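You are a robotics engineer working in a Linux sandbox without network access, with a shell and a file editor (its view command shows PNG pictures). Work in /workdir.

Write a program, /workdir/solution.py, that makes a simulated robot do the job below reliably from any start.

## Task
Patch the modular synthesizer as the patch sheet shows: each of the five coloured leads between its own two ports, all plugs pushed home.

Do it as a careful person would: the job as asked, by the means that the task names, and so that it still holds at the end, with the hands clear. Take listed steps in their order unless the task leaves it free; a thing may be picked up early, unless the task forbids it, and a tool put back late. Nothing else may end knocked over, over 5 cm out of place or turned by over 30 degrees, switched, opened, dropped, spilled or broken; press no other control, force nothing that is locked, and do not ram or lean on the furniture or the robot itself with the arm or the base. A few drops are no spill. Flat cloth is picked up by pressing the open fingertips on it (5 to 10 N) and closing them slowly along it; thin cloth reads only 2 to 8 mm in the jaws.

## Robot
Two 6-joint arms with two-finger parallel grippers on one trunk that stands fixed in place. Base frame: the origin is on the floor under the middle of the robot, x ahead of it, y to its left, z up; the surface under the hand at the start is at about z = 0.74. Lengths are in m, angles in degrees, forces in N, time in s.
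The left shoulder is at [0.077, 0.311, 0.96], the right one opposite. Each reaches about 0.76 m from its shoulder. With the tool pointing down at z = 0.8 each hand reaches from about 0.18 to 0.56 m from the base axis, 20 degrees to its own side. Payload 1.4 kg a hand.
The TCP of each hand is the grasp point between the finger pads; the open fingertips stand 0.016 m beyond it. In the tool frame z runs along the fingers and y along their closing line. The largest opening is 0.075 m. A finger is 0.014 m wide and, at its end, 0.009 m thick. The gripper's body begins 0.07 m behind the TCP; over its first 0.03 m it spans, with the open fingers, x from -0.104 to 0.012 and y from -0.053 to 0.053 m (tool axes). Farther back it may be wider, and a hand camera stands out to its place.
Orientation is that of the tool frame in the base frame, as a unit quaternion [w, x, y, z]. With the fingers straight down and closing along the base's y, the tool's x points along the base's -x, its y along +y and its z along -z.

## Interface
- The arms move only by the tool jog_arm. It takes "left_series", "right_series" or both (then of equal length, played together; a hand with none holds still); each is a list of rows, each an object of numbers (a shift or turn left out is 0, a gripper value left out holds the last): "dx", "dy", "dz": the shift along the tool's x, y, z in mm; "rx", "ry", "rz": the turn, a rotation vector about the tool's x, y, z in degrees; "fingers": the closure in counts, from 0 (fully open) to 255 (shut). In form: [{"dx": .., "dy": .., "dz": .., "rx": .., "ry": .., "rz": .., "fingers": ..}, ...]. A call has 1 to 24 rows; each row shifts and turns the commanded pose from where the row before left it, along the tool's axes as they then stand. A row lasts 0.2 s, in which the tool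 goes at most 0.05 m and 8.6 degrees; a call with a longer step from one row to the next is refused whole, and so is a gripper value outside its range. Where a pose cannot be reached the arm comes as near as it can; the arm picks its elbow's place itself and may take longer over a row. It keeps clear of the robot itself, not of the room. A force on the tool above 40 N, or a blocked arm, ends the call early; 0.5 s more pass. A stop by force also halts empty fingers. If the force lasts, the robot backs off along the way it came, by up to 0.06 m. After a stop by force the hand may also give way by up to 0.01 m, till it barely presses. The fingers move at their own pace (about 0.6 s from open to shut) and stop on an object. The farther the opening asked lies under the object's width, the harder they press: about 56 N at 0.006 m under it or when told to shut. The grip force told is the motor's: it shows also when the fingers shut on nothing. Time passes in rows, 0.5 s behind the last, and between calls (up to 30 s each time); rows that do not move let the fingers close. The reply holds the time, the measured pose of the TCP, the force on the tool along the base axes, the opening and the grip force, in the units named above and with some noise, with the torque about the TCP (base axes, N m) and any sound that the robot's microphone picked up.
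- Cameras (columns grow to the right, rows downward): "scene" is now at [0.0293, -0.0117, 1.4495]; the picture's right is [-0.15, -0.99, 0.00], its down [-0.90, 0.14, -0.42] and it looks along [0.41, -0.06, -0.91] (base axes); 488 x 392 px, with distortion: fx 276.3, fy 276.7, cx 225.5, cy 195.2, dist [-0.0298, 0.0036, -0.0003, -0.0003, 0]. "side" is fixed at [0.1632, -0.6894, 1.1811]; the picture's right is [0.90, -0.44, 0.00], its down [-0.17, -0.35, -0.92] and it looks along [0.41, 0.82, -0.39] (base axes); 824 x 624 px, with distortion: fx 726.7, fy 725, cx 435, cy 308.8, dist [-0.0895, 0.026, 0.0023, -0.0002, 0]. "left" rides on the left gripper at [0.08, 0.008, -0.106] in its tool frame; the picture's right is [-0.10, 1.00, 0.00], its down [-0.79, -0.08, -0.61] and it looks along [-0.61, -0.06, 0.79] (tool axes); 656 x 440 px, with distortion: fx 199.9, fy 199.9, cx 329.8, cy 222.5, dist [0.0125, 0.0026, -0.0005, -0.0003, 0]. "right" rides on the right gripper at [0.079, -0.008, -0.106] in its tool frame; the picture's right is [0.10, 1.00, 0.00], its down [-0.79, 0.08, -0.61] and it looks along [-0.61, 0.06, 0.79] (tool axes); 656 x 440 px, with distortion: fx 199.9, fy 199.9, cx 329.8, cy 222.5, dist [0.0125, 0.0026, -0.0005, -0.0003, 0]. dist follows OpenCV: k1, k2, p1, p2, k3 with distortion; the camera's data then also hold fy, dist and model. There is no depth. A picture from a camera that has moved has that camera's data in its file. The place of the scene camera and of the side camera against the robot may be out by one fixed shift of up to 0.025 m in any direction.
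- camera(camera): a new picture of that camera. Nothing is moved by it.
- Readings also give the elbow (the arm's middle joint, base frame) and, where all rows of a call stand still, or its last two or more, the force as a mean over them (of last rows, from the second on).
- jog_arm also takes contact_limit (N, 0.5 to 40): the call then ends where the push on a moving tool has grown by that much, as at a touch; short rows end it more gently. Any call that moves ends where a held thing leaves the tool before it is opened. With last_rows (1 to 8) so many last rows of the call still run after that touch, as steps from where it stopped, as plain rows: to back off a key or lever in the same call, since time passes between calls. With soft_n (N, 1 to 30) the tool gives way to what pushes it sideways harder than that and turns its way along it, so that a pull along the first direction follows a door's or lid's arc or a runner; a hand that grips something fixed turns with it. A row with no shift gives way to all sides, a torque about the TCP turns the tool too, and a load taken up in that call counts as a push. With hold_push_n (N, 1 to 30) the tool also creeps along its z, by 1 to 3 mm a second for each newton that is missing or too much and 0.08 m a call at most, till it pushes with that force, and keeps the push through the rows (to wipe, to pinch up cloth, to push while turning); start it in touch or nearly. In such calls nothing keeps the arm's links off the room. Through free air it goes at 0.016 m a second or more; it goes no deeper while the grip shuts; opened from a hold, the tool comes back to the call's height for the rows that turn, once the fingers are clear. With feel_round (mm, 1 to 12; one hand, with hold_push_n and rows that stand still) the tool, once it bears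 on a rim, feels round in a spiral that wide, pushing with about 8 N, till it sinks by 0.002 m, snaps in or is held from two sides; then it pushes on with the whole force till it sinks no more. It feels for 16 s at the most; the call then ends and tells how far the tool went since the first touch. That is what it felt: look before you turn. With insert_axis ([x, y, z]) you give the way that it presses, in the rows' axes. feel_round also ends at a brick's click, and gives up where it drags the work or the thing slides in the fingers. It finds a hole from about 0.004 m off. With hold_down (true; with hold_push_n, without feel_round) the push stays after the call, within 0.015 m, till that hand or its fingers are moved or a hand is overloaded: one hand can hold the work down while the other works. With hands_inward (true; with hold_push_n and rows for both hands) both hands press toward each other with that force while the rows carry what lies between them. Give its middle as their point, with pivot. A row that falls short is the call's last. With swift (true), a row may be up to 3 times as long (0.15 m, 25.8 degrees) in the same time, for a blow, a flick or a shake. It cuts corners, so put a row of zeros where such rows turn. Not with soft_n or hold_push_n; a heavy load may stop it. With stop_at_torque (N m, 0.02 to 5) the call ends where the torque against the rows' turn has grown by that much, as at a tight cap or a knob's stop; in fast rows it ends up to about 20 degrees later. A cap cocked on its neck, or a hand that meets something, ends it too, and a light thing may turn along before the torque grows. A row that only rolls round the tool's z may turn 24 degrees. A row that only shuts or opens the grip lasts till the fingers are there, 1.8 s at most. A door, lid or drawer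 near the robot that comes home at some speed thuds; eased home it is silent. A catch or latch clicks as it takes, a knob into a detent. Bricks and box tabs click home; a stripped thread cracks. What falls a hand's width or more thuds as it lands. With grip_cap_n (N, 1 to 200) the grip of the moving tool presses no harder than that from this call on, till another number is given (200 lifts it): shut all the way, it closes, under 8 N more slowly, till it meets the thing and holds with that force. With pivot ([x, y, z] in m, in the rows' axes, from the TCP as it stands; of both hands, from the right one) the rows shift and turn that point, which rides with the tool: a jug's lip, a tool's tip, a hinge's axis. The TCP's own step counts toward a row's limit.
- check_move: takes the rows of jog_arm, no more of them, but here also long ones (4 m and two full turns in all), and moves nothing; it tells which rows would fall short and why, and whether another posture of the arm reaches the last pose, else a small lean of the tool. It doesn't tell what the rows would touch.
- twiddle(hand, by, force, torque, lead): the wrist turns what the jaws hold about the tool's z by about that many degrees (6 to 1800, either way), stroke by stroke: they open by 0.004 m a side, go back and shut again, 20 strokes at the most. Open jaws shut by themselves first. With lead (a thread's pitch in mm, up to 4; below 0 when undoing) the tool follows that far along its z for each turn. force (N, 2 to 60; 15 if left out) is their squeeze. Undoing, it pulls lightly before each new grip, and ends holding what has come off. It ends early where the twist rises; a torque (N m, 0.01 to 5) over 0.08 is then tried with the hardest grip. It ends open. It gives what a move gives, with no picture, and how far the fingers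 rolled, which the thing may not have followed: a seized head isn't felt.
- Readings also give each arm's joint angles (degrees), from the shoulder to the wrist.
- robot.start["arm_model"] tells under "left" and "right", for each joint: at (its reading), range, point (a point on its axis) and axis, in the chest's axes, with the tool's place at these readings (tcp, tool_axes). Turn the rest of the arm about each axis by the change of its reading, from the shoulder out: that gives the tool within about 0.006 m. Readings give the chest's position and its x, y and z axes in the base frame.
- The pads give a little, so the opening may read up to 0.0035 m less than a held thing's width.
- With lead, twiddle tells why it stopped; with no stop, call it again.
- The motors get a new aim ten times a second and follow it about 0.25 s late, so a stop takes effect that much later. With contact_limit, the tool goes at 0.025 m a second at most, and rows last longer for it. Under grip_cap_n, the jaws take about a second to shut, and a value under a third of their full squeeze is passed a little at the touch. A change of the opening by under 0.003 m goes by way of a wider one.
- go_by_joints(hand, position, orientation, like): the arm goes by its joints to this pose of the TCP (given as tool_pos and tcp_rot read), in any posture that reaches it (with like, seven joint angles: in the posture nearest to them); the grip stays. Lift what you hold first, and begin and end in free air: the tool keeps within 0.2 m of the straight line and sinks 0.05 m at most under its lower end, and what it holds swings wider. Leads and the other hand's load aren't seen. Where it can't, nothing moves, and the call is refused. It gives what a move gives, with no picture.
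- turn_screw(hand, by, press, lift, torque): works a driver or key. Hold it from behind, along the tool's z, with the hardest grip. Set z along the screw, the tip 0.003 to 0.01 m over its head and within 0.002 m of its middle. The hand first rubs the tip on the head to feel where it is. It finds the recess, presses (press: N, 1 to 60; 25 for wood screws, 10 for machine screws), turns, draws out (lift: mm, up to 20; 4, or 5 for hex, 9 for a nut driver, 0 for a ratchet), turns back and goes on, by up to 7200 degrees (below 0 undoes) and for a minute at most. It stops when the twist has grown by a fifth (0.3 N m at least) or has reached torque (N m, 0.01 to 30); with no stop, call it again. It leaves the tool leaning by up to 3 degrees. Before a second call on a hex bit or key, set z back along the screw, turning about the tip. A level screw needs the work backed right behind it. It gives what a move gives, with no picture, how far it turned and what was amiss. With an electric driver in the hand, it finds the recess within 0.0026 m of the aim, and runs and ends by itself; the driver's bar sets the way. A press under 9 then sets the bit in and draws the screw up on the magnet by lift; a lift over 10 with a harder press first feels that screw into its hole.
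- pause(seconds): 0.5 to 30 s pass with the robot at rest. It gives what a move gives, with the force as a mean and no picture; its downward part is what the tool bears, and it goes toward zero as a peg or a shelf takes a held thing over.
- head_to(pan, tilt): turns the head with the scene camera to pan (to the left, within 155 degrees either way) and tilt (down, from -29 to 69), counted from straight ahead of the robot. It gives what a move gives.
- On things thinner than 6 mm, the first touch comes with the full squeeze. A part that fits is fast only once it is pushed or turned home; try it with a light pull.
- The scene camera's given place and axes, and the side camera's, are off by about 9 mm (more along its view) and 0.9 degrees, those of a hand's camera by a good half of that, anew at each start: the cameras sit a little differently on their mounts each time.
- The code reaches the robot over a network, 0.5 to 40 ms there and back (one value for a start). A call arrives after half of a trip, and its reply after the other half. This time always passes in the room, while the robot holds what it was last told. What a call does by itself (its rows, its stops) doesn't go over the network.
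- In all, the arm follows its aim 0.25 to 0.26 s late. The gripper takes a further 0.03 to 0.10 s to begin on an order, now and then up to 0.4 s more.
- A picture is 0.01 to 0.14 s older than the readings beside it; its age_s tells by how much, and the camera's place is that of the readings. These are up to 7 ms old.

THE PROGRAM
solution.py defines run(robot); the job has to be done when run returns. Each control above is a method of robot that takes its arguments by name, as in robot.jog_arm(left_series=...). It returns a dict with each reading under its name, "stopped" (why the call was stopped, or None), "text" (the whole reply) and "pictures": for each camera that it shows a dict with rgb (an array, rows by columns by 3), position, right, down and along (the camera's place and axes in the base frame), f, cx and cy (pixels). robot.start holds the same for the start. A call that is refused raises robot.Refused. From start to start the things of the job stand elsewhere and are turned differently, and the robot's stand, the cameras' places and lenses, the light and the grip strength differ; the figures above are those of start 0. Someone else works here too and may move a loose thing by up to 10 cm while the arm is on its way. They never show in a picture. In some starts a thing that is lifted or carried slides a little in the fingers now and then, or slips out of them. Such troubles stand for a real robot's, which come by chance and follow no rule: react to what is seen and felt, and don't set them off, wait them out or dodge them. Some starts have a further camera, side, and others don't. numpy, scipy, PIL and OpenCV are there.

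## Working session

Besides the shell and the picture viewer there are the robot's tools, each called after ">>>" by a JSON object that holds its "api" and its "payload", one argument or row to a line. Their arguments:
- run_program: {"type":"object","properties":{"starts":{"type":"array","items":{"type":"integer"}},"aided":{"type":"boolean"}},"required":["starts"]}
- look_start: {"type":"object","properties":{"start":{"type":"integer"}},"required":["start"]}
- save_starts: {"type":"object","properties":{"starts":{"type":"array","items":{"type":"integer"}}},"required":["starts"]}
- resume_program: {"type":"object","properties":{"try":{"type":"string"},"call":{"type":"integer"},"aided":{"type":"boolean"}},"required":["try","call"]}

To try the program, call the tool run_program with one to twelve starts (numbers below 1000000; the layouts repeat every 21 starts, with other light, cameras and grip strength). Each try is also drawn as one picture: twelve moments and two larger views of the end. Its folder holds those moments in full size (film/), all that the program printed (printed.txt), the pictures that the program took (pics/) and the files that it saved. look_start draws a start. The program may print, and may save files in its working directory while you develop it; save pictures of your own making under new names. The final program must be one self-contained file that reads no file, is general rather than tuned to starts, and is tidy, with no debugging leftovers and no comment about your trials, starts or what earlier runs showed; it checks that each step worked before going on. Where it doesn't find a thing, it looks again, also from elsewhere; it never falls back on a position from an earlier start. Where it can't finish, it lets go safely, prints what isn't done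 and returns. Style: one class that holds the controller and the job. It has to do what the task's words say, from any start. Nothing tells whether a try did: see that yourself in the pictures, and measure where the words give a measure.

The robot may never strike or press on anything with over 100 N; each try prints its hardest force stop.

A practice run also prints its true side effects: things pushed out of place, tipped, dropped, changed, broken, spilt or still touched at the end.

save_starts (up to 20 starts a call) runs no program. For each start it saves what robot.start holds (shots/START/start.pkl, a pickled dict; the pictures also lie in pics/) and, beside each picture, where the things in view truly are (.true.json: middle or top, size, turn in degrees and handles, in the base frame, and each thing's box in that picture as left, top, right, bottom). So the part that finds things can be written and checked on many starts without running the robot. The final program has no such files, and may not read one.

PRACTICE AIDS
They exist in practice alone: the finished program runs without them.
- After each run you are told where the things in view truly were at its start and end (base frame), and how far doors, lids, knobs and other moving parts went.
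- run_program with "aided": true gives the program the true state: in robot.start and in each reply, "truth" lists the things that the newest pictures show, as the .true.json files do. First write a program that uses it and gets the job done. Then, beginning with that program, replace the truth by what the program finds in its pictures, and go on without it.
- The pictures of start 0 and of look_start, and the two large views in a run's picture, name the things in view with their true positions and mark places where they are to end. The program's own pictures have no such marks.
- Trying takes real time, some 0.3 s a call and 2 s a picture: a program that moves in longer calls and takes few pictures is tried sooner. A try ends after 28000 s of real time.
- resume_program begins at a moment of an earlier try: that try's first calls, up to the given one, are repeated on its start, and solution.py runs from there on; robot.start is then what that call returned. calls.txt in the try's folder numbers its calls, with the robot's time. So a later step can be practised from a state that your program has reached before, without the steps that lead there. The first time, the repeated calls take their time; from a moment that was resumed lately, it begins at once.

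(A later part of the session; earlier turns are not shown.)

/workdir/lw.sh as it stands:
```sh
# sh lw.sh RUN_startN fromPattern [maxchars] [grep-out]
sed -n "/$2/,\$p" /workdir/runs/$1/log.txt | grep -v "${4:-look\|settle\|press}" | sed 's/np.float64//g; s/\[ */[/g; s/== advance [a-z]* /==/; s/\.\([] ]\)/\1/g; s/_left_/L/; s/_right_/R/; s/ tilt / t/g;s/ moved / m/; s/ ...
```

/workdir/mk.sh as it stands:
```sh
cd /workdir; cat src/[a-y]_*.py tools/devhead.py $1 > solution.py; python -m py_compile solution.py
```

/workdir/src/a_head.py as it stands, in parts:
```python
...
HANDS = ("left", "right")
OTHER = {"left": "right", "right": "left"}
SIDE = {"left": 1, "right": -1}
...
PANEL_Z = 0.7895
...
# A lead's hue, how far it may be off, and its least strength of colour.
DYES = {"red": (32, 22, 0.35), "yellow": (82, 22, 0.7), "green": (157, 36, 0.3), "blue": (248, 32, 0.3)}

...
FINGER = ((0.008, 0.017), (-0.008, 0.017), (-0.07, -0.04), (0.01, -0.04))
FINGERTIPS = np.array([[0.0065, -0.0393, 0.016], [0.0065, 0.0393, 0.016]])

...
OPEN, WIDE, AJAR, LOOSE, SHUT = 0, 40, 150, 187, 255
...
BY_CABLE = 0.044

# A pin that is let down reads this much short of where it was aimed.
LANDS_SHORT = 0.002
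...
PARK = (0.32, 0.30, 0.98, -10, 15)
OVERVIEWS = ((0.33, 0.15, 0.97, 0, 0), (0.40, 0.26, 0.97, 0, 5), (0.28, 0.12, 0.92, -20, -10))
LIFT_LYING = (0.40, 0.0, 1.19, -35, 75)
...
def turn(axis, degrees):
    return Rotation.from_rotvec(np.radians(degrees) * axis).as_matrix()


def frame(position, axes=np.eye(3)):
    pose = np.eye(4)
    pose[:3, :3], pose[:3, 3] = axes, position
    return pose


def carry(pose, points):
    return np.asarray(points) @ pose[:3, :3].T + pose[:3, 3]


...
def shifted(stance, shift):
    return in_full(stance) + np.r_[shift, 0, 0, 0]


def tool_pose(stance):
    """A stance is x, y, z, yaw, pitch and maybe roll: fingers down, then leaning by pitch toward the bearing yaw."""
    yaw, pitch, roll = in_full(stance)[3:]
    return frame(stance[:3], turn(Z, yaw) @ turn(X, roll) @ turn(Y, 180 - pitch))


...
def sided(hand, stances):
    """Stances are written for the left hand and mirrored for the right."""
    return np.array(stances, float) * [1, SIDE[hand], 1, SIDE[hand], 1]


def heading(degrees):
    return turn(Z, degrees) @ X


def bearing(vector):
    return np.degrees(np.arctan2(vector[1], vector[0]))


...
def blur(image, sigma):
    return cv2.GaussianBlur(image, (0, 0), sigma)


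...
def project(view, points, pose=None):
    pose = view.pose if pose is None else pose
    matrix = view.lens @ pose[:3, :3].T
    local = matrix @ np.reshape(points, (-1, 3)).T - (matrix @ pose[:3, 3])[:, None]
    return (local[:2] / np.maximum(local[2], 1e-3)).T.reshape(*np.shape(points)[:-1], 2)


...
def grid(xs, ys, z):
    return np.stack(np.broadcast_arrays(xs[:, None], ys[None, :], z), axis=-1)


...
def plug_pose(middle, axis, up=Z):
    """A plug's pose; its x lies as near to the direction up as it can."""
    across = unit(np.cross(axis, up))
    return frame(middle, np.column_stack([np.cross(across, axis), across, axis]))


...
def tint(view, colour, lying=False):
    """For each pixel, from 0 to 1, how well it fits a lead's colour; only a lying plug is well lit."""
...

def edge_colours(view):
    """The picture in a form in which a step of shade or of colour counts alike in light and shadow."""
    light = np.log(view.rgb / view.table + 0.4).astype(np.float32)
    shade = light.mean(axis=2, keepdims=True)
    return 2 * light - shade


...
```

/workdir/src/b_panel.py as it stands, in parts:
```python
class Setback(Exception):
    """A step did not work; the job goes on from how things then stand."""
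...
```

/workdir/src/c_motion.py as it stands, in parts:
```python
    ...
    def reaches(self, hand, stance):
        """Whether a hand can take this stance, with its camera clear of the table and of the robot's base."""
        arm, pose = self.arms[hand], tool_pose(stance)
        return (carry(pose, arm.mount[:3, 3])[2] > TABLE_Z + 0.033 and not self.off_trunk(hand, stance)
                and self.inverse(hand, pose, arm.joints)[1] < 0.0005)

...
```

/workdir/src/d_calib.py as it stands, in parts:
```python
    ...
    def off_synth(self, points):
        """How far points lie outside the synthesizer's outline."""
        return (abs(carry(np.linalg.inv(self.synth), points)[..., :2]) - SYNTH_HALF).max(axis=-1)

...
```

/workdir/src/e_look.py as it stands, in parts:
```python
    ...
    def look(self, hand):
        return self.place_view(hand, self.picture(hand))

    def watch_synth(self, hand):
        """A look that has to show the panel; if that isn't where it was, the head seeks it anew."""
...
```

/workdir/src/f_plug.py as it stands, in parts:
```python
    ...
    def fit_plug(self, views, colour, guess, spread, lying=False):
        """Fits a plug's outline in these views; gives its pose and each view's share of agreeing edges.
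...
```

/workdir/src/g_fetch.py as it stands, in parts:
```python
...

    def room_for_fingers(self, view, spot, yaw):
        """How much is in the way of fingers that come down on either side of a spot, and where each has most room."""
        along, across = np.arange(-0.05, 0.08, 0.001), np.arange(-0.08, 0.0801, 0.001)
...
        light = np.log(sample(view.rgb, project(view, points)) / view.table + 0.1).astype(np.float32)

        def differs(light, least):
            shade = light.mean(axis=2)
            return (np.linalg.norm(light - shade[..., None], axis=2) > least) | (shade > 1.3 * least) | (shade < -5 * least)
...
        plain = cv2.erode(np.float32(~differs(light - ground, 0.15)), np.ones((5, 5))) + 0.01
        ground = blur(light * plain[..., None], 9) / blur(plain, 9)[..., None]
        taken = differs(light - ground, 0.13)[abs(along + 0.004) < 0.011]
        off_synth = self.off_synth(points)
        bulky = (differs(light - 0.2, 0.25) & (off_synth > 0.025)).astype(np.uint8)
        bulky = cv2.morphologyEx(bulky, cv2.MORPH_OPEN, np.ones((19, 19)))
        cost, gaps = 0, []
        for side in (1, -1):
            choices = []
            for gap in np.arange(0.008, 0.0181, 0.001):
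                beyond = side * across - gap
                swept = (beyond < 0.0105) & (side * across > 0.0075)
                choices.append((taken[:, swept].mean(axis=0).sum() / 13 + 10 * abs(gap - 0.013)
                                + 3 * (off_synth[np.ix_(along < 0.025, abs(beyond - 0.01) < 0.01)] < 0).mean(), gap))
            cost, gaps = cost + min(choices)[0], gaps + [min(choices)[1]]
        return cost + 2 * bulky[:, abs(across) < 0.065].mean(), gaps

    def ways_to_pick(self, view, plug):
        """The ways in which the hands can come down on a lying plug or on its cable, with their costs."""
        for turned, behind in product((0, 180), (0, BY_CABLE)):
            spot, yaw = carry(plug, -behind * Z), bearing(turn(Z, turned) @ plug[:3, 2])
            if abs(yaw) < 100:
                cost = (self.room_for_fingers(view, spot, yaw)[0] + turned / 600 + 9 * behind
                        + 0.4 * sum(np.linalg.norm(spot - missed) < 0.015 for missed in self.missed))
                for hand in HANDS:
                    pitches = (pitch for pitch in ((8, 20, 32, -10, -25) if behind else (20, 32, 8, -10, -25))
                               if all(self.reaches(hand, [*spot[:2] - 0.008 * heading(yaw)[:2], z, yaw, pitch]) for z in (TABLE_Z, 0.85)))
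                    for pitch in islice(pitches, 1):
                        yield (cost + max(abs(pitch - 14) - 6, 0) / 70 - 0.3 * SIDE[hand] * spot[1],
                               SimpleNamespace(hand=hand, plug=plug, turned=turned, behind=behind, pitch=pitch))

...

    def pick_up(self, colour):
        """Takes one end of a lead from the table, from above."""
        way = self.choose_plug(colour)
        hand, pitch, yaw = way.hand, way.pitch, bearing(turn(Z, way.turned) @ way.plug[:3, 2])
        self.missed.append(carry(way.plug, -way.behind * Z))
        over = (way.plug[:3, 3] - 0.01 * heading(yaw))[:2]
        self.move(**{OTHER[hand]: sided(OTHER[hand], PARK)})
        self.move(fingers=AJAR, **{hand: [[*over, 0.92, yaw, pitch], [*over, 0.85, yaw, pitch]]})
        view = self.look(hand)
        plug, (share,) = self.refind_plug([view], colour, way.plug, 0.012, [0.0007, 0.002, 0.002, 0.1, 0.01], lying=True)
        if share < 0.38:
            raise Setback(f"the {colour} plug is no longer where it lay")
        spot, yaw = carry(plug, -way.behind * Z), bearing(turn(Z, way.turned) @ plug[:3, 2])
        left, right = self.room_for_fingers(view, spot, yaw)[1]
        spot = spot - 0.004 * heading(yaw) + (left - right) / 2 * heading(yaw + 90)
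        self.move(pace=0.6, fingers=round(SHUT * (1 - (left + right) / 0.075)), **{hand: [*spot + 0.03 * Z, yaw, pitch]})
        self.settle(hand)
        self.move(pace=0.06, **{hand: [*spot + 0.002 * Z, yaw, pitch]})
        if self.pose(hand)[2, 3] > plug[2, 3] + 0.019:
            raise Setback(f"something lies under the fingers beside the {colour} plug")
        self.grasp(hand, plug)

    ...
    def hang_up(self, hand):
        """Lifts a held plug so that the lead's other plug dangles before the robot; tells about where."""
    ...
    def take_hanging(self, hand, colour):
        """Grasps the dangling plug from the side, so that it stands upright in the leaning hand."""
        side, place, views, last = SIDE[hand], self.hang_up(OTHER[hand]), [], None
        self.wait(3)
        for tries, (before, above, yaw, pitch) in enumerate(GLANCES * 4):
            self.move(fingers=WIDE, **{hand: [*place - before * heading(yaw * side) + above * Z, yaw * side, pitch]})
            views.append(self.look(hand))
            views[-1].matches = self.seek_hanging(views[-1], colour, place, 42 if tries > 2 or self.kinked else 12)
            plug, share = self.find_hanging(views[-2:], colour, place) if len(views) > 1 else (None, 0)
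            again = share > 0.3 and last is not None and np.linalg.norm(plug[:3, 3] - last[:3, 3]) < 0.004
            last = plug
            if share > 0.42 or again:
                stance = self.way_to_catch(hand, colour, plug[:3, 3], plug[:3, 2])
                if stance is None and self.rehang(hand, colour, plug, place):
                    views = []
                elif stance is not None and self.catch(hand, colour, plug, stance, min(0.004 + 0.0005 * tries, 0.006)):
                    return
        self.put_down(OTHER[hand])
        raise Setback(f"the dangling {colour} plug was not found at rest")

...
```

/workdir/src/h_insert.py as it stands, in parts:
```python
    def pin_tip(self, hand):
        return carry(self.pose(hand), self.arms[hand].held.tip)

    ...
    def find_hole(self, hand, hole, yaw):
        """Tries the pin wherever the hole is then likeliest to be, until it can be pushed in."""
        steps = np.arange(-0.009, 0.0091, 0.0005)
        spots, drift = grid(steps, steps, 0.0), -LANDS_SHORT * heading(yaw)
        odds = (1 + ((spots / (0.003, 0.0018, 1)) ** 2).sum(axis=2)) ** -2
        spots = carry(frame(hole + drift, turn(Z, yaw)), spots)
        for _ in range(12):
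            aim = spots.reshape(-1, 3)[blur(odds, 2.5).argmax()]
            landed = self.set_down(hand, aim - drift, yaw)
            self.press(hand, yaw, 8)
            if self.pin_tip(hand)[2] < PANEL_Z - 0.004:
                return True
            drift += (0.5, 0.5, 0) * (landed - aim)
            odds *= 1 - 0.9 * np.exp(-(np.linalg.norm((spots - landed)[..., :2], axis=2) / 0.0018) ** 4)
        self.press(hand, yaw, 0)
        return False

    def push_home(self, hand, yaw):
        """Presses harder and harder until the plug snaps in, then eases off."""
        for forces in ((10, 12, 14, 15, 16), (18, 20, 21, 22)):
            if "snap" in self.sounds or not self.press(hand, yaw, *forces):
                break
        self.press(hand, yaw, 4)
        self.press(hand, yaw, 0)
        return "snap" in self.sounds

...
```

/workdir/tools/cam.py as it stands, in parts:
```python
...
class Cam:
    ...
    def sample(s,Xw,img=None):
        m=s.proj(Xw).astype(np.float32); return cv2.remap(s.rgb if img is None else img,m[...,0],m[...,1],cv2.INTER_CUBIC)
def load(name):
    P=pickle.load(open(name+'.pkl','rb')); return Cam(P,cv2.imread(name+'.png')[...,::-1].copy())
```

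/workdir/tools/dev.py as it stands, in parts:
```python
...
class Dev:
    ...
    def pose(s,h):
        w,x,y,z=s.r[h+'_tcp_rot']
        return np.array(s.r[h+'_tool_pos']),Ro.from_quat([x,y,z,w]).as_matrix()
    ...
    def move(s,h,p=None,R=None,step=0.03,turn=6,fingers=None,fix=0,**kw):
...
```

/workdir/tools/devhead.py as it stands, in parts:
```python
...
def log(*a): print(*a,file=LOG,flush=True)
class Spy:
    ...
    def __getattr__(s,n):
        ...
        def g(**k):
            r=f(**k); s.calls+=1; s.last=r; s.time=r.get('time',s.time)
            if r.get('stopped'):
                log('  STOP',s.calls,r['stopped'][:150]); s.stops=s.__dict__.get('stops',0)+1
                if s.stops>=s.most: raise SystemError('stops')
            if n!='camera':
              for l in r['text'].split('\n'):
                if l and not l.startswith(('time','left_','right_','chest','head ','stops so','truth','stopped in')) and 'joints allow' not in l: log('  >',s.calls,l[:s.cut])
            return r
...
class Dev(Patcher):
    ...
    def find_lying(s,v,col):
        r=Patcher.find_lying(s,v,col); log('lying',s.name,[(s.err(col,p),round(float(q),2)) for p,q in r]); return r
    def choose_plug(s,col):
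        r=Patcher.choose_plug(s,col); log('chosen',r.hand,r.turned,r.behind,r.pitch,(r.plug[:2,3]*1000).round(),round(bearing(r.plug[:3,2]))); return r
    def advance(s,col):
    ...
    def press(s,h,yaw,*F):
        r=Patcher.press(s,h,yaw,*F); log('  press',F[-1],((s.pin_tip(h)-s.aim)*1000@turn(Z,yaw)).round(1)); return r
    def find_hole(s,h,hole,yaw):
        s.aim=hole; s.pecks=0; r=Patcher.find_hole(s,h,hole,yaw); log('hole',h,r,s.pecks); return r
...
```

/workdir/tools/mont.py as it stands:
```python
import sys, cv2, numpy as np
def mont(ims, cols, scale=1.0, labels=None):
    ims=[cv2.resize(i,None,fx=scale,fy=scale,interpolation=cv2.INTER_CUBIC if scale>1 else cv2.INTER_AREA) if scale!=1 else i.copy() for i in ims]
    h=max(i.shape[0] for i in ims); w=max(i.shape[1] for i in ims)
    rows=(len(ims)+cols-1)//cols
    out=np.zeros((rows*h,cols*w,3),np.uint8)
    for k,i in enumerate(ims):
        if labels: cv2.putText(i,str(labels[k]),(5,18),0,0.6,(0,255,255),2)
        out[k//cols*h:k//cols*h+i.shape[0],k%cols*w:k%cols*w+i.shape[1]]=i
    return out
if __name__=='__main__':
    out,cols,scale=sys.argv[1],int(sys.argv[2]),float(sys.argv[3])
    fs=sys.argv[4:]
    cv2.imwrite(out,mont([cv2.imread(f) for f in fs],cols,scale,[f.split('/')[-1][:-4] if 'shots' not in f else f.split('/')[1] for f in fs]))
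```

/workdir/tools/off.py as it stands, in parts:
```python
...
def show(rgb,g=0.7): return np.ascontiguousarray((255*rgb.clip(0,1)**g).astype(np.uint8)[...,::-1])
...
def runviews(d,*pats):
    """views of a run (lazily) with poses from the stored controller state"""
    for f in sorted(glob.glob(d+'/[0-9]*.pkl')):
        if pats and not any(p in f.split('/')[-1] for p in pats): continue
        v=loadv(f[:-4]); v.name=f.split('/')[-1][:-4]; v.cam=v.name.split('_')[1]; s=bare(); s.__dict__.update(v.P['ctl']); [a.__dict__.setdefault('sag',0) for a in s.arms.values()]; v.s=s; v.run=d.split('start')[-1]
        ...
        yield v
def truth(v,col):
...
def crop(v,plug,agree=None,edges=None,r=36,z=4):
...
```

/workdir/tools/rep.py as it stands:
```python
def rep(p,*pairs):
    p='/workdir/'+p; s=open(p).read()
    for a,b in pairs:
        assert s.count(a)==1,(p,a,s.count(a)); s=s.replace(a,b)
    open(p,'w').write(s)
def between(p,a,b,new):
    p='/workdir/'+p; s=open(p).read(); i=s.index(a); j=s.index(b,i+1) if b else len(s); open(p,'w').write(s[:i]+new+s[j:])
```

View /workdir/v/a.png

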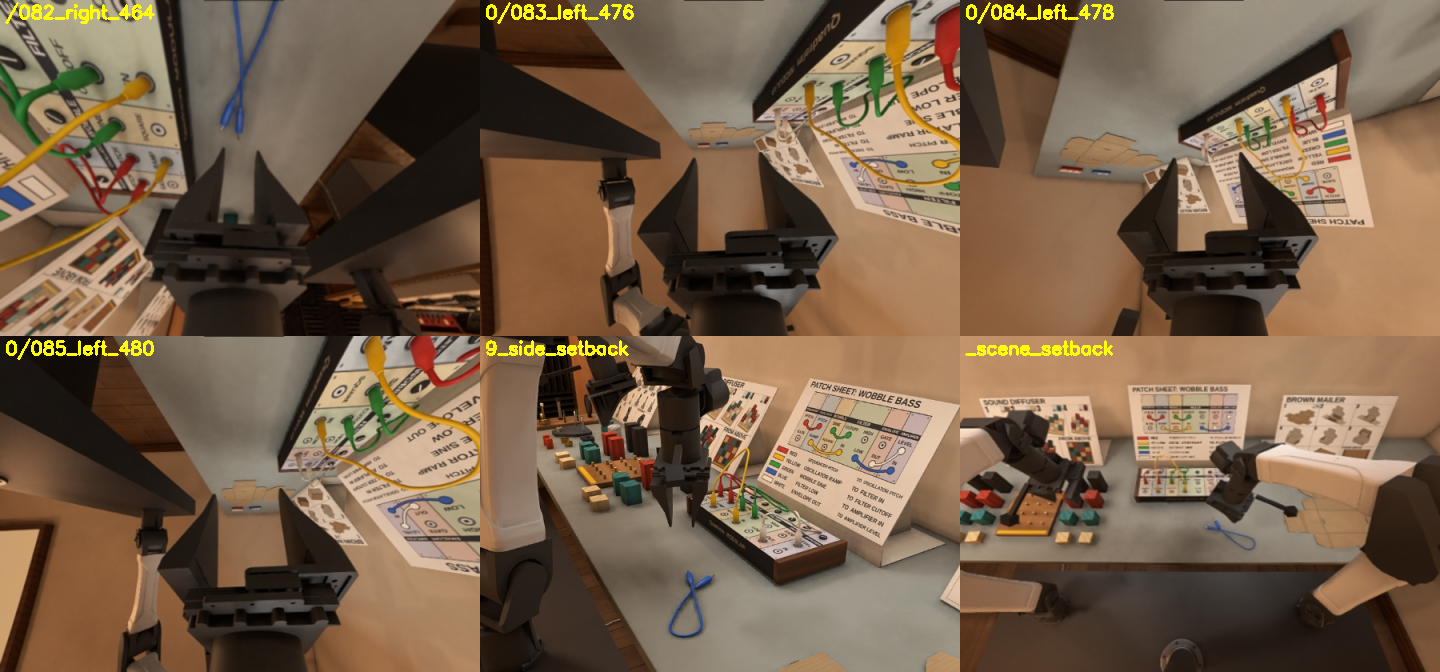

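```bash
cd /workdir; sh lw.sh 036_start43 "advance yellow" 1500 "look\|press\|peck\|refind"; sh lw.sh 036_start58 "advance blue" 900 "look\|press\|peck"; sh lw.sh 036_start70 "advance yellow" 1000 "look\|settle\|press\|peck"; sh lw.sh 036_start72 "advance yellow" 900 "look\|settle\|press\|peck";  sh lw.sh 036_start72 "advance blue" 900 "look\|settle\|press\|peck"; ls runs/036_start{43,58,70,72}/*setback.png | sed 's/runs.036_//' | tr '\n' ' '
```

```text
==190 289.6|lying 043L192 [('[-2.8 -0.7 -0.5] t90/90', 0.62)]|lying 044R193 []|chosen left 0 0.044 8 [478 304] -13| settle left [-1.5 -4.3 -4.7] -> [-0.1 -0 0 ] 2|SETBACK 200 something lies under the fingers beside the yellow plug|==208 311.5|lying 048L210 [('[-2.8 -0.8 -0.6] t90/90', 0.64)]|lying 049R211 []|chosen left 0 0 20 [478 304] -13| settle left [1.1 -0.2 1.4] -> [0.5 0.9 0.2] 2|grasp left 0.0096 [1.1 0 11.5] -69.9|==219 327.7|hanging 052R226 0.43 [0 0 0] [1.1 0.3 0.2] t1/3| settle right [-0.9 0.6 0.1] -> [-0.9 0.6 0.1] 0|grasp right 0.01 [3.6 -0 13.1] 60.1|==229 351.1|==233 371.7|hanging 055L239 0.0 None -|hanging 056L241 0.36 [9 -40 -9] [2.5 -67.4 0.6] t2/7|hanging 057L243 0.31 [3 -4 -15] [-6.7 10.4 0.5] t12/5|hanging 058L245 0.42 [-2 19 -12] [-2.1 -2.5 -0.1] t26/6|rehang True [0.31 -0.07 1.09 30 27 0 ]|hanging 060L252 0.65 [2 -16 7] [0.2 -0.4 1.1] t4/4| settle left [2 3 3.5] -> [0.6 -0.4 -0.9] 1|grasp left 0.0098 [3 -0 12] 58.6|==256 413.6|held left [0.7 -0.2 13.1] 57.5|held right [5.5 0.1 11 ] 61.1|held left [0.7 -0.1 13 ] 57.5|held left [0.8 -0.1 12.9] 57.5| settle left [-1.6 0.9 -2.9] -> [0.1 -0.3 0.8] 4|hole left True 1| > 272 heard: snap|plugged yellow left|==276 438.6|held right [5.6 0.1 11.6] 61.1|held right [4.7 0 11.7] 61.1| settle right [2.1 0.1 -0.7] -> [-0.4 -0.3 -1.6] 4| settle right [-0.5 -0.2 -3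 ] -> [-0.5 -0.1 0.1] 3| settle right [-1.8 -0.6 -3.1] -> [-0.1 2.3 1.1] 4| settle right [-0.9 -0.1 -2.6] -> [-0.9 -0.4 -0.2] 4| settle right [-2.1 0.3 -1.6] 

==355 550.5|lying 071L357 [('[-0.7 0.9 -0.4] t90/90', 0.74), ('[-1 0.8 -0.5] t90/90', 0.75)]|lying 072R358 []|chosen left 0 0 20 [394 111] 75|refind 073L361 [0.65] m1.3 [-2 0.9 -0.5] t90/90| settle left [6.9 -4.3 -2.4] -> [-2.2 3.4 -6.3] 4|SETBACK 367 something lies under the fingers beside the blue plug|==375 576.4|lying 076L377 [('[-0.7 0.7 -0.5] t90/90', 0.75), ('[-1.2 0.5 -0.5] t90/90', 0.76)]|lying 077R378 []|chosen left 0 0 8 [420 96] 82|refind 078L381 [0.71] m1.0 [-1.6 0.4 -0.6] t90/90| settle left [0.7 -2.3 2.9] -> [0.8 0.5 0.1] 1|grasp left 0.0095 [-3.1 0 11 ] -82.1|==385 595.0|hanging 080R392 0.6 [21 3 2] [0.3 -0.2 0.4] t3/3|refind 081R394 [0.66] m0.6 [-0.2 -0.8 0.7] t3/3| settle right [-0.4 -1.1 1.8] -> [-0.2 0.1 0.1] 2|grasp right 0.0098 [3.6 -0 13 ] 59.4|==397 620.7|==401 641.3|hanging 083L407 0.59 [0 -5 -5] [-0.5 -0.5 1.5] t1/1|refind 084L409 [0.6] m1.8 [-1.2 -2 1.3] t1/1| 

==182 282.3|lying 039L184 []|lying 040R185 []|lying 041L187 [('[-3.6 0.9 -0.6] t90/90', 0.57)]|lying 042R188 []|chosen left 0 0 20 [555 170] 0|refind 043L191 [0.31] m2.1 [-1.8 -0.9 -0.6] t90/90|SETBACK 191 the yellow plug is no longer where it lay|==199 301.4|lying 046L201 []|lying 047R202 []|lying 048L204 [('[-3.5 0.7 -0.5] t90/90', 0.58)]|lying 049R205 []|chosen left 0 0.044 8 [555 170] 0|refind 050L208 [0.64] m2.5 [-1.2 0.2 -0.5] t90/90|grasp left 0.0021 [-44.7 0 15.3] -81.8|==212 319.2|hanging 052R219 0.46 [32 -20 -1] [0 -0.5 0.9] t3/4|refind 053R221 [0.61] m0.6 [0.1 -0 0.6] t5/4|grasp right 0.01 [3.8 -0 12 ] 61.0|==224 343.3|==228 363.7|hanging 055L234 0.56 [4 -4 -7] [0.4 -1.2 -0.2] t3/4|refind 056L236 [0.52] m7.9 [-2.3 -1.6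 1.2] t3/3|hanging 057L239 0.53 [9 -9 -18] [0.4 -4.3 -1.9] t4/3|refind 058L241 [0.7] m3.7 [1.4 -1.5 0.9] t4/3|grasp left 0.0097 [3.8 0 13.4] 58.5|==244 388.4|refind 060R248 [0.54 0.28] m1.5 [0.4 -0.2 1.4] t0/0|held left [2.5 -0.3 14 ] 59.5|refind 060R248 [0.59 

==208 311.1|lying 043L210 []|lying 044R211 []|lying 045L213 []|lying 046R214 []|lying 047L216 []|lying 048R217 []|SETBACK 217 no yellow plug is to be seen within reach|==225 328.1|lying 051L227 []|lying 052R228 []|lying 053L230 [('[-1.1 1.4 -0.5] t90/90', 0.48), ('[-0.6 1 -0.6] t90/90', 0.43)]|lying 054R231 []|chosen left 0 0 20 [514 199] -16|refind 055L234 [0.51] m0.3 [-0.7 1.6 -0.7] t90/90|grasp left 0.0099 [1.4 -0 10.8] -69.8|==239 346.8|hanging 057R246 0.51 [9 13 7] [0.6 1 0.9] t10/4|refind 058R248 [0.52] m2.0 [2 0.5 2.7] t10/4|grasp right 0.0095 [5 0 13.2] 56.3|==253 372.9|==257 393.9|hanging 060L263 0.58 [2 -6 -1] [-0.1 0.2 2.1] t4/2|refind 061L265 [0.64] m1.2 [0.7 -0.7 1.9] t3/2|grasp left 0.0102 [4.3 -0 12.5] 61.0|==267 408.5|refind 063R271 [0.59 0.33] m2.1 [0.8 1.5 1.5] t3/3|held left [6.1 -0.2 13.6] 61.7|refind 063R271 [0.51 0.33] m0.9 [1.1 0.3 1.2] t2/3|held right [4.1 0.2 13 

==402 640.7|lying 087L404 [('[-0.8 0.6 -0.5] t90/90', 0.73), ('[0.3 0.2 -0.5] t90/90', 0.71)]|lying 088R405 [('[-2 2.3 -0.6] t90/90', 0.69), ('[-1.2 2.5 -0.5] t90/90', 0.66)]|chosen left 0 0 20 [360 82] 15|refind 089L408 [0.69] m0.8 [-0.2 0.8 -0.7] t90/90|grasp left 0.0099 [0.1 -0 12.4] -70.6|==415 660.3|hanging 091R422 0.44 [21 -6 1] [-9 -0.2 4.4] t4/6|refind 092R424 [0.1] m5.7 [13.7 -9.9 0.9] t7/4|hanging 093R427 0.42 [1 -20 5] [0.1 -12 7 ] t1/4|refind 094R429 [0.32] m6.9 [-8.8 -1.1 1.6] t1/4|hanging 095R432 0.52 [1 -10 -0] [-1.4 -1.3 1.7] t3/4|refind 096R434 [0.52] m2.1 [-0.3 -1 1 ] t3/4|grasp right 0.0098 [2.9 0 11.6] 60.6|==437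 696.4|==441 717.3|hanging 098L447 0.0 None -|hanging 099L449 0.0 None -|hanging 100L451 0.42 [-7 31 -8] [-14 12.8 10 ] t7/5|refind 101L453 [0.3] m8.2 [-29.1 2 2.8] t8/4|hanging 102L456 0.5 [8 18 -16] [-1 11.1 2.7] t6/4|refind 103L458 [0.45] m5.9 [-7.6 0.9 0.6

start43/046_side_setback.png start43/047_scene_setback.png start58/074_side_setback.png start58/075_scene_setback.png start70/044_side_setback.png start70/045_scene_setback.png start72/049_side_setback.png start72/050_scene_setback.png start72/104_side_setback.png start72/105_scene_setback.png 
```

```bash
cd /workdir; python - <<'E'
import cv2,sys,glob
sys.path.insert(0,'/workdir/tools')
from mont import mont
d='/workdir/runs/036_start'
fs=[glob.glob(d+p+'*.png')[0] for p in ('43/045','43/047','58/073','58/075','70/043','70/045','72/043','72/045','72/050')]
cv2.imwrite('/workdir/v/a.png',mont([cv2.resize(cv2.imread(f),(600,420)) for f in fs],3,0.8,[f[23:-4] for f in fs]))
E
sed -n '/chosen left 0 0 20 \[394/,/SETBACK/p' runs/036_start58/log.txt | cut -c1-150; sh lw.sh 036_start72 "^hanging 102" 900 "look\|press\|peck"
```

```text
chosen left 0 0 20 [394. 111.] 75
  look 073_left_361 14 0.7 [0.3 0.6 0.6]
refind 073_left_361 [0.65] moved 1.3 err [-2.   0.9 -0.5] tilt 90/90
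  settle left [ 6.9 -4.3 -2.4] -> [-2.2  3.4 -6.3] 4
SETBACK 367 something lies under the fingers beside the blue plug
hanging 102L456 0.5 [8 18 -16] [-1 11.1 2.7] t6/4|refind 103L458 [0.45] m5.9 [-7.6 0.9 0.6] t5/4| settle left [4 11.4 -0.1] -> [-1.1 -0.5 0.8] 4|SETBACK 463 the left hand missed the plug|==471 754.0|hanging 107L477 0.57 [14 1 -17] [1.5 -0.1 1.5] t4/4|refind 108L479 [0.57] m2.4 [0.8 -0.5 -0.2] t5/4| settle left [1.2 2 7.4] -> [-0.9 0.8 -2 ] 4|grasp left 0.01 [1.1 0 13 ] 58.6|==484 770.9|refind 110R488 [0.37 0.17] m2.3 [0.7 0.6 0.7] t1/1|held left [0 -0.2 11.5] 58.7|refind 110R488 [0.5 0.37] m2.9 [1.8 0.6 1.2] t3/2|held right [1.4 0.3 14 ] 61.6|refind 111L490 [0.48] m0.9 [0.4 -0.1 0.8] t1/0|held left [-0.7 -0.2 11.3] 58.7|refind 112L492 [0.49] m0.2 [0.5 -0 1.1] t1/0|held left [-1 -0.2 11.5] 58.7| settle left [0.3 -0.4 -0.4] -> [0.3 -0.4 -0.4] 0|hole left True 1| STOP 496 stopped in row 5 (left hand): the arm was blocked; the commanded pose is now the measured one|ABORT|
```

View /workdir/v/a.png

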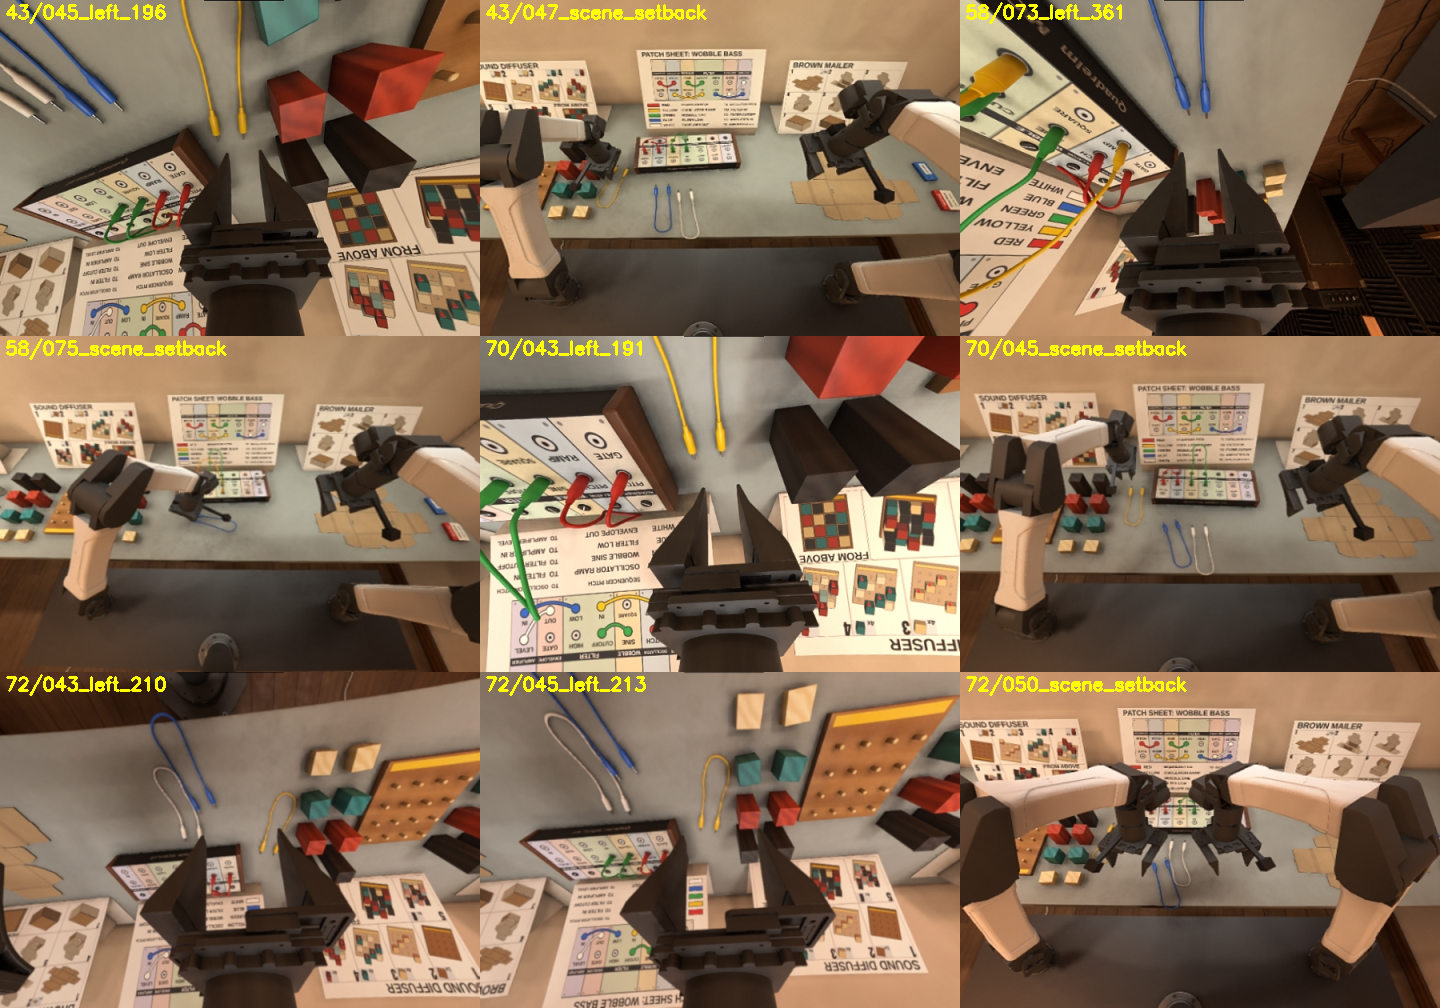

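```bash
cd /workdir; sed -n '362,367p' runs/036_start58/calls.txt | cut -c1-260; cat > /tmp/t3.py <<'E'
import sys; sys.path.insert(0,'/workdir/tools')
from off import *
T=json.load(open(glob.glob('/workdir/shots/1/pics/*scene.true.json')[0])); T=T if isinstance(T,list) else T['things']
print([(t['name'],t['centre'],t.get('size')) for t in T if 'block' in t['name']][:12])
ims=[]
for d,pats in (('036_start70',('039_','041_','043_')),('036_start72',('043_','045_','053_')),('036_start43',('043_',))):
  for v in runviews('/workdir/runs/'+d,*pats):
    s=v.s; dye=tint(v,'yellow',True)
    for c,a,tl in truth(v,'yellow'):
        g=plug_pose(c,a); P,(q,)=s.fit_plug([v],'yellow',g,[0.0005,0.002,0.002,0.1,0.01],lying=True)
        px=project(v,c); rgb=sample(v.rgb,px[None])[0]; l=np.log(rgb/v.table+.1); aa,bb=.87*(l[0]-l[1]),(l[0]+l[1])/2-l[2]
        print(v.run,v.name,round(q,2),'dye',sample(dye,project(v,carry(P,np.outer([-.01,-.005,0,.005,.01],Z)))).round(1),rgb.round(2),'hue',round(np.degrees(np.arctan2(bb,aa))),round(float(np.hypot(aa,bb)),2),'table',v.table.round(2),'dist',round(np.linalg.norm(c-v.pose[:3,3]),2))
        ims.append(crop(v,P,r=20,z=3))
cv2.imwrite('/workdir/v/a.png',mont(ims,14,1.0))
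E
timeout 200 python /tmp/t3.py
```

```text
362 564.1 s jog_arm
363 564.9 s jog_arm
364 565.6 s jog_arm
365 566.3 s jog_arm
366 567.0 s jog_arm
367 570.0 s jog_arm
[('low block', [0.305, 0.368, 0.755], [0.04, 0.04, 0.03])]
70 039_left_184 0.44 dye [0.  0.2 1.  1.  1. ] [1.   0.93 0.23] hue 91 1.15 table [0.58 0.53 0.47] dist 0.45
70 039_left_184 0.43 dye [0.2 0.4 0.9 1.  1. ] [1.   0.94 0.25] hue 91 1.08 table [0.58 0.53 0.47] dist 0.45
70 041_left_187 0.58 dye [1.  0.9 1.  1.  1. ] [1.   0.81 0.2 ] hue 86 1.19 table [0.58 0.53 0.47] dist 0.42
70 041_left_187 0.14 dye [0. 0. 0. 0. 0.] [0.25 0.2  0.16] hue 53 0.17 table [0.58 0.53 0.47] dist 0.43
70 043_left_191 0.57 dye [0.  0.4 1.  1.  1. ] [1.   0.82 0.19] hue 86 1.22 table [0.58 0.53 0.47] dist 0.22
70 043_left_191 0.56 dye [0.5 0.9 1.  1.  1. ] [1.  0.8 0.2] hue 85 1.18 table [0.58 0.53 0.47] dist 0.22
72 043_left_210 0.29 dye [0.1 0.3 1.  1.  1. ] [0.87 0.65 0.2 ] hue 82 1.02 table [0.53 0.47 0.42] dist 0.44
72 043_left_210 0.38 dye [0.2 0.5 0.9 1.  1. ] [0.87 0.65 0.2 ] hue 82 1.02 table [0.53 0.47 0.42] dist 0.43
72 045_left_213 0.39 dye [0.5 0.7 1.  1.  1. ] [0.93 0.7  0.2 ] hue 83 1.08 table [0.53 0.47 0.42] dist 0.4
72 045_left_213 0.41 dye [0.6 0.7 1.  1.  1. ] [0.94 0.7  0.21] hue 82 1.05 table [0.53 0.47 0.42] dist 0.4
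72 053_left_230 0.42 dye [0.5 0.5 1.  1.  1. ] [0.97 0.73 0.24] hue 82 0.98 table [0.53 0.47 0.42] dist 0.4
72 053_left_230 0.47 dye [0.8 0.7 1.  1.  1. ] [0.98 0.74 0.24] hue 82 1.01 table [0.53 0.47 0.42] dist 0.4
43 043_left_192 0.63 dye [0.9 0.9 1.  1.  1. ] [0.88 0.67 0.19] hue 82 1.12 table [0.48 0.45 0.38] dist 0.43
43 043_left_192 0.36 dye [1.  0.6 0.  0.8 0. ] [0.37 0.27 0.06] hue 80 1.1 table [0.48 0.45 0.38] dist 0.41
```

View /workdir/v/a.png

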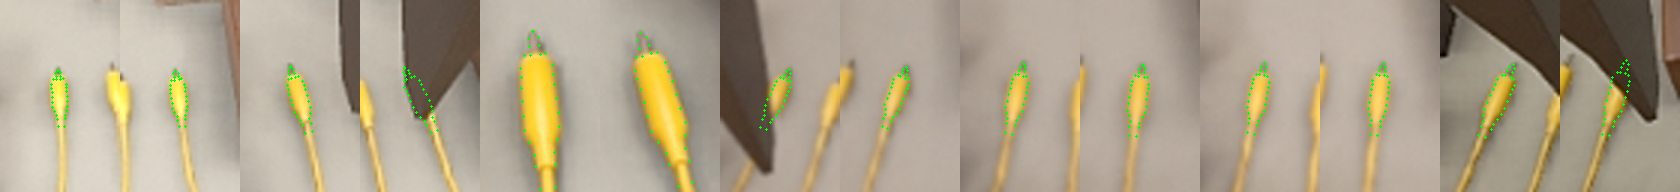

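```bash
cd /workdir; cat > /tmp/ed3.py <<'E'
import sys; sys.path.insert(0,'/workdir/tools')
from rep import *
rep('src/a_head.py',
('"yellow": (82, 22, 0.7)','"yellow": (84, 22, 0.5)'),
('FINGERTIPS = ','''# Points round the half-shut fingers, the gripper's body and the camera, tight and with some room to spare.
HULL = np.array([(x, side * (y + spare), z) for side in (-1, 1) for spare in (0, 0.007, 0.014) for x, y, z in (
    (0.008, 0.029, 0), (-0.025, 0.025, 0), (0.008, 0.036, -0.02), (-0.045, 0.028, -0.02), (0.008, 0.043, -0.04),
    (-0.03, 0.04, -0.04), (-0.07, 0.03, -0.04), (0.012, 0.053, -0.07), (-0.045, 0.053, -0.07), (0.085, 0.015, -0.085))])
FINGERTIPS = '''),
('OVERVIEWS = ((0.33, 0.15, 0.97, 0, 0), (0.40, 0.26, 0.97, 0, 5), (0.28, 0.12, 0.92, -20, -10))',
 'OVERVIEWS = ((0.33, 0.15, 0.97, 0, 0), (0.48, 0.25, 0.94, 0, 14), (0.38, 0.28, 0.96, 0, 0), (0.28, 0.12, 0.92, -20, -10))'),
('# A pin that is let down','''# How much deeper a pin reads, for each newton, than it truly is.
FLEX = 0.00038
# A pin that is let down'''),
('def edge_colours(view):','''def differs(light, least):
    """Where a picture's light, as a logarithm against the table's, shows something else than table or shadow."""
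    shade = light.mean(axis=2)
    return (np.linalg.norm(light - shade[..., None], axis=2) > least) | (shade > 1.3 * least) | (shade < -5 * least)


def bulky_parts(view):
    """Where a view shows things that are thicker than a lead."""
    other = differs(np.log(view.rgb / view.table + 0.1) - 0.25, 0.22).astype(np.uint8)
    return np.float32(cv2.morphologyEx(other, cv2.MORPH_OPEN, np.ones((13, 13))))


def edge_colours(view):'''))
G='src/g_fetch.py'
between(G,'    def room_for_fingers(','    def pick_up(','''    def room_for_fingers(self, view, spot, yaw):
        """How much lies in the way of fingertips that come down on either side of a spot, and where each has most room."""
        along, across = np.arange(-0.05, 0.08, 0.001), np.arange(-0.08, 0.0801, 0.001)
        points = carry(frame(spot, turn(Z, yaw)), grid(along, across, 0.0))
        light = np.log(sample(view.rgb, project(view, points)) / view.table + 0.1).astype(np.float32)
        ground = cv2.medianBlur((128 + 50 * light).clip(0, 255).astype(np.uint8), 91) / 50 - 128 / 50
        plain = cv2.erode(np.float32(~differs(light - ground, 0.15)), np.ones((5, 5))) + 0.01
        ground = blur(light * plain[..., None], 9) / blur(plain, 9)[..., None]
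        taken = differs(light - ground, 0.13)[abs(along + 0.004) < 0.011].mean(axis=0)
        costs, gaps = zip(*[min((taken[(0.0075 < side * across) & (side * across < gap + 0.0105)].sum() / 13
                                 + 10 * abs(gap - 0.013), gap) for gap in np.arange(0.008, 0.0181, 0.001))
                            for side in (1, -1)])
        return sum(costs), gaps

    def crowding(self, views, stance):
        """How much of a hand in this stance lies in the synthesizer, or where all views show something bulky."""
        points = carry(tool_pose(stance), HULL)
        pixels = [project(view, points) for view in views]
        free = np.any([sample(1 - view.bulky, at) > 0.5 for view, at in zip(views, pixels)], axis=0)
        seen = np.any([sample(view.clear, at) > 0.5 for view, at in zip(views, pixels)], axis=0)
        outside = self.off_synth(points)
        in_synth = (outside < 0) & (points[:, 2] < PANEL_Z + (0.04 if self.standing else 0.01))
        return 0.1 * in_synth.sum() + 0.15 * (seen & ~free & (outside > 0.035)).sum()

    def ways_to_pick(self, view, plug, doubt):
        """The ways in which the hands can come down on a lying plug or on its cable."""
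        for turned, behind in product((0, 180), (0, BY_CABLE)):
            spot, yaw = carry(plug, -behind * Z), bearing(turn(Z, turned) @ plug[:3, 2])
            if abs(yaw) > 100:
                continue
            cost = (doubt + self.room_for_fingers(view, spot, yaw)[0] + turned / 600 + 9 * behind
                    + 0.4 * sum(np.linalg.norm(spot - missed) < 0.015 for missed in self.missed))
            for hand in HANDS:
                stances = ([*spot - 0.004 * heading(yaw) + 0.01 * Z, yaw, pitch]
                           for pitch in ((8, 20, 32, -10, -25) if behind else (20, 32, 8, -10, -25)))
                stances = (stance for stance in stances
                           if all(self.reaches(hand, shifted(stance, (-0.005, 0, up))) for up in (-0.012, 0.095)))
                for stance in islice(stances, 1):
                    yield SimpleNamespace(hand=hand, plug=plug, turned=turned, behind=behind, stance=stance,
                                          cost=cost + max(abs(stance[4] - 14) - 6, 0) / 70 - 0.3 * SIDE[hand] * spot[1])

    def choose_plug(self, colour):
        """Looks over the table until it finds an end of this lead that is easy to get at."""
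        views, ways = [], []
        for stance in OVERVIEWS:
            self.move(fingers=OPEN, **{hand: sided(hand, stance) for hand in HANDS})
            for hand in HANDS:
                view = self.watch_synth(hand) if stance == OVERVIEWS[0] else self.look(hand)
                view.bulky = bulky_parts(view)
                views.append(view)
                for plug, share in self.find_lying(view, colour):
                    ways += self.ways_to_pick(view, plug, 2 * max(0.58 - share, 0))
            costs = [way.cost + self.crowding(views, way.stance) for way in ways]
            if ways and min(costs) < 0.3 + 0.03 * len(views):
                break
        if not ways:
            raise Setback(f"no {colour} plug is to be seen within reach")
        return ways[np.argmin(costs)]

''')
rep(G,('hand, pitch, yaw = way.hand, way.pitch, bearing(turn(Z, way.turned) @ way.plug[:3, 2])','hand, (yaw, pitch) = way.hand, way.stance[3:]'),
('''            last = plug
''','''            last, blind = plug, (blind + 1) * (plug is None)
            if blind > 6:
                break
'''),('side, place, views, last = SIDE[hand], self.hang_up(OTHER[hand]), [], None','side, place, views, last, blind = SIDE[hand], self.hang_up(OTHER[hand]), [], None, 0'))
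rep('src/h_insert.py',
('''            self.press(hand, yaw, 8)
            if self.pin_tip(hand)[2] < PANEL_Z - 0.004:
                return True
''','''            if self.sinks_in(hand, yaw):
                return True
'''),
('    def find_hole(','''    def sinks_in(self, hand, yaw):
        """Whether a pin that rests on the panel goes in under a light push."""
        for forces in ((8,), (10, 12)):
            kept = self.press(hand, yaw, *forces)
            depth = PANEL_Z - self.pin_tip(hand)[2] - kept * forces[-1] * FLEX
            if not 0.0004 < depth < 0.0032:
                break
        return depth >= 0.0032

    def find_hole('''),
('((10, 12, 14, 15, 16), (18, 20, 21, 22))','((11, 13, 15, 17, 18), (20, 22))'))
rep('tools/devhead.py',('r.behind,r.pitch,','r.behind,r.stance[4],round(float(r.cost),2),'),
("""log('  STOP',s.calls,r['stopped'][:150]); s.stops=s.__dict__.get('stops',0)+1""","""b='was blocked' in r['stopped']; log('  block' if b else '  STOP',s.calls,r['stopped'][11:30] if b else r['stopped'][:150]); s.stops=s.__dict__.get('stops',0)+(not b)"""))
E
python /tmp/ed3.py; cat > /tmp/t3.py <<'E'
import sys; sys.path.insert(0,'/workdir/tools')
from off import *
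import re
ims=[]
for run,y0 in ((43,.368),(54,.318),(58,.318),(63,.318),(69,.268),(70,.345),(72,.318),(73,.268),(74,.395),(76,.295),(80,.318)):
    d=f'/workdir/runs/036_start{run}'; L=open(d+'/log.txt').read(); L=L[L.index('advance yellow'):]; L=L[:L.index('grasp')]
    views=[];ways=[];fl=[]
    for v in list(runviews(d,*re.findall(r'lying (\S+)',L)))[:6]:
        s=v.s; s.missed=[]; v.bulky=bulky_parts(v); views.append(v); tr=truth(v,'yellow')
        for p,q in s.find_lying(v,'yellow'):
            ways+=s.ways_to_pick(v,p,2*max(.58-q,0)); fl.append(f"{q:.2f}"+('' if tr and min(np.linalg.norm(c-p[:3,3]) for c,_,_ in tr)<.007 else '!'))
    if run in (43,70,72,80): ims.append(np.hstack([show(views[0].rgb),cv2.cvtColor((views[0].bulky*255).astype(np.uint8),8)]))
    out={}
    for w in ways:
        if w.hand!='left': continue
        P=carry(tool_pose(w.stance),HULL[[*range(10),*range(30,40)]]); cl=9
        for x,top in ((.305,.77),(.385,.794),(.465,.82),(.545,.845)):
            dd=np.maximum(abs(P[:,:2]-(x,y0))-.02,0); cl=min(cl,np.hypot(np.hypot(*dd.T),np.maximum(P[:,2]-top,0)).min())
        k=(round(w.plug[1,3]*50),w.behind); c=(round(float(w.cost),2),round(float(s.crowding(views,w.stance)),2),round(cl*1000),round(1000*s.off_synth(P[P[:,2]<.795]).min()))
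        if k not in out or c<out[k]: out[k]=c
    print(run,len(views),' '.join(fl),'|',' '.join(f"{'C' if k[1] else 'P'}{k[0]}{c}" for k,c in sorted(out.items(),key=lambda t:t[1][0]+t[1][1])).replace(', ',' '))
cv2.imwrite('/workdir/v/a.png',mont(ims,2,.5))
E
timeout 400 python /tmp/t3.py
```

```text
43 4 0.67 0.71 | C15(0.3 3.45 0 52) P15(0.16 3.6 0 41)
54 2 0.69 0.68 | C11(0.33 0.0 32 32) P11(0.08 0.75 26 14) C13(0.32 1.8 2 47) P13(0.54 2.25 0 54)
58 2 0.62 0.73 | P9(0.05 0.0 57 44) C9(0.34 0.15 57 79) P11(0.07 0.9 26 50) C11(0.32 0.9 17 71)
63 2 0.66 0.61 | P9(0.03 0.0 76 68) C9(0.34 0.0 77 106) P11(0.05 0.45 37 66) C11(0.33 0.6 40 104)
69 2 0.68 0.67 0.65 | P9(-0.01 0.0 37 63) P6(0.06 0.0 83 74) C9(0.35 0.0 47 100) C6(0.36 0.45 83 112)
70 6 0.43! 0.65 | P8(0.09 0.0 102 39) C8(0.35 0.0 102 37) P22(0.92 3.75 32 296) C22(1.43 3.6 55 333)
72 6 0.56 0.64 0.62 | P10(0.06 0.0 37 28) C10(0.33 0.0 27 38) P12(0.06 1.05 11 68) C12(0.32 1.8 0 79)
73 2 0.61 0.69 0.71 | P6(0.03 0.0 75 69) P8(0.08 0.15 38 54) C8(0.34 0.15 37 90) C6(0.36 0.45 72 104)
74 4 0.56 0.56 0.60 0.59 | C11(0.33 0.0 106 40) P10(0.2 0.2 132 19) P11(0.14 0.45 94 57) C10(0.34 0.6 143 3)
76 4 0.59 0.59 0.68 0.55 | P8(0.08 0.15 70 37) C8(0.35 0.15 75 37) C5(0.36 0.7 115 2) P5(0.16 1.5 112 -5)
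80 2 0.62 | P11(0.28 1.75 13 -4) C11(0.86 1.4 7 19)
```

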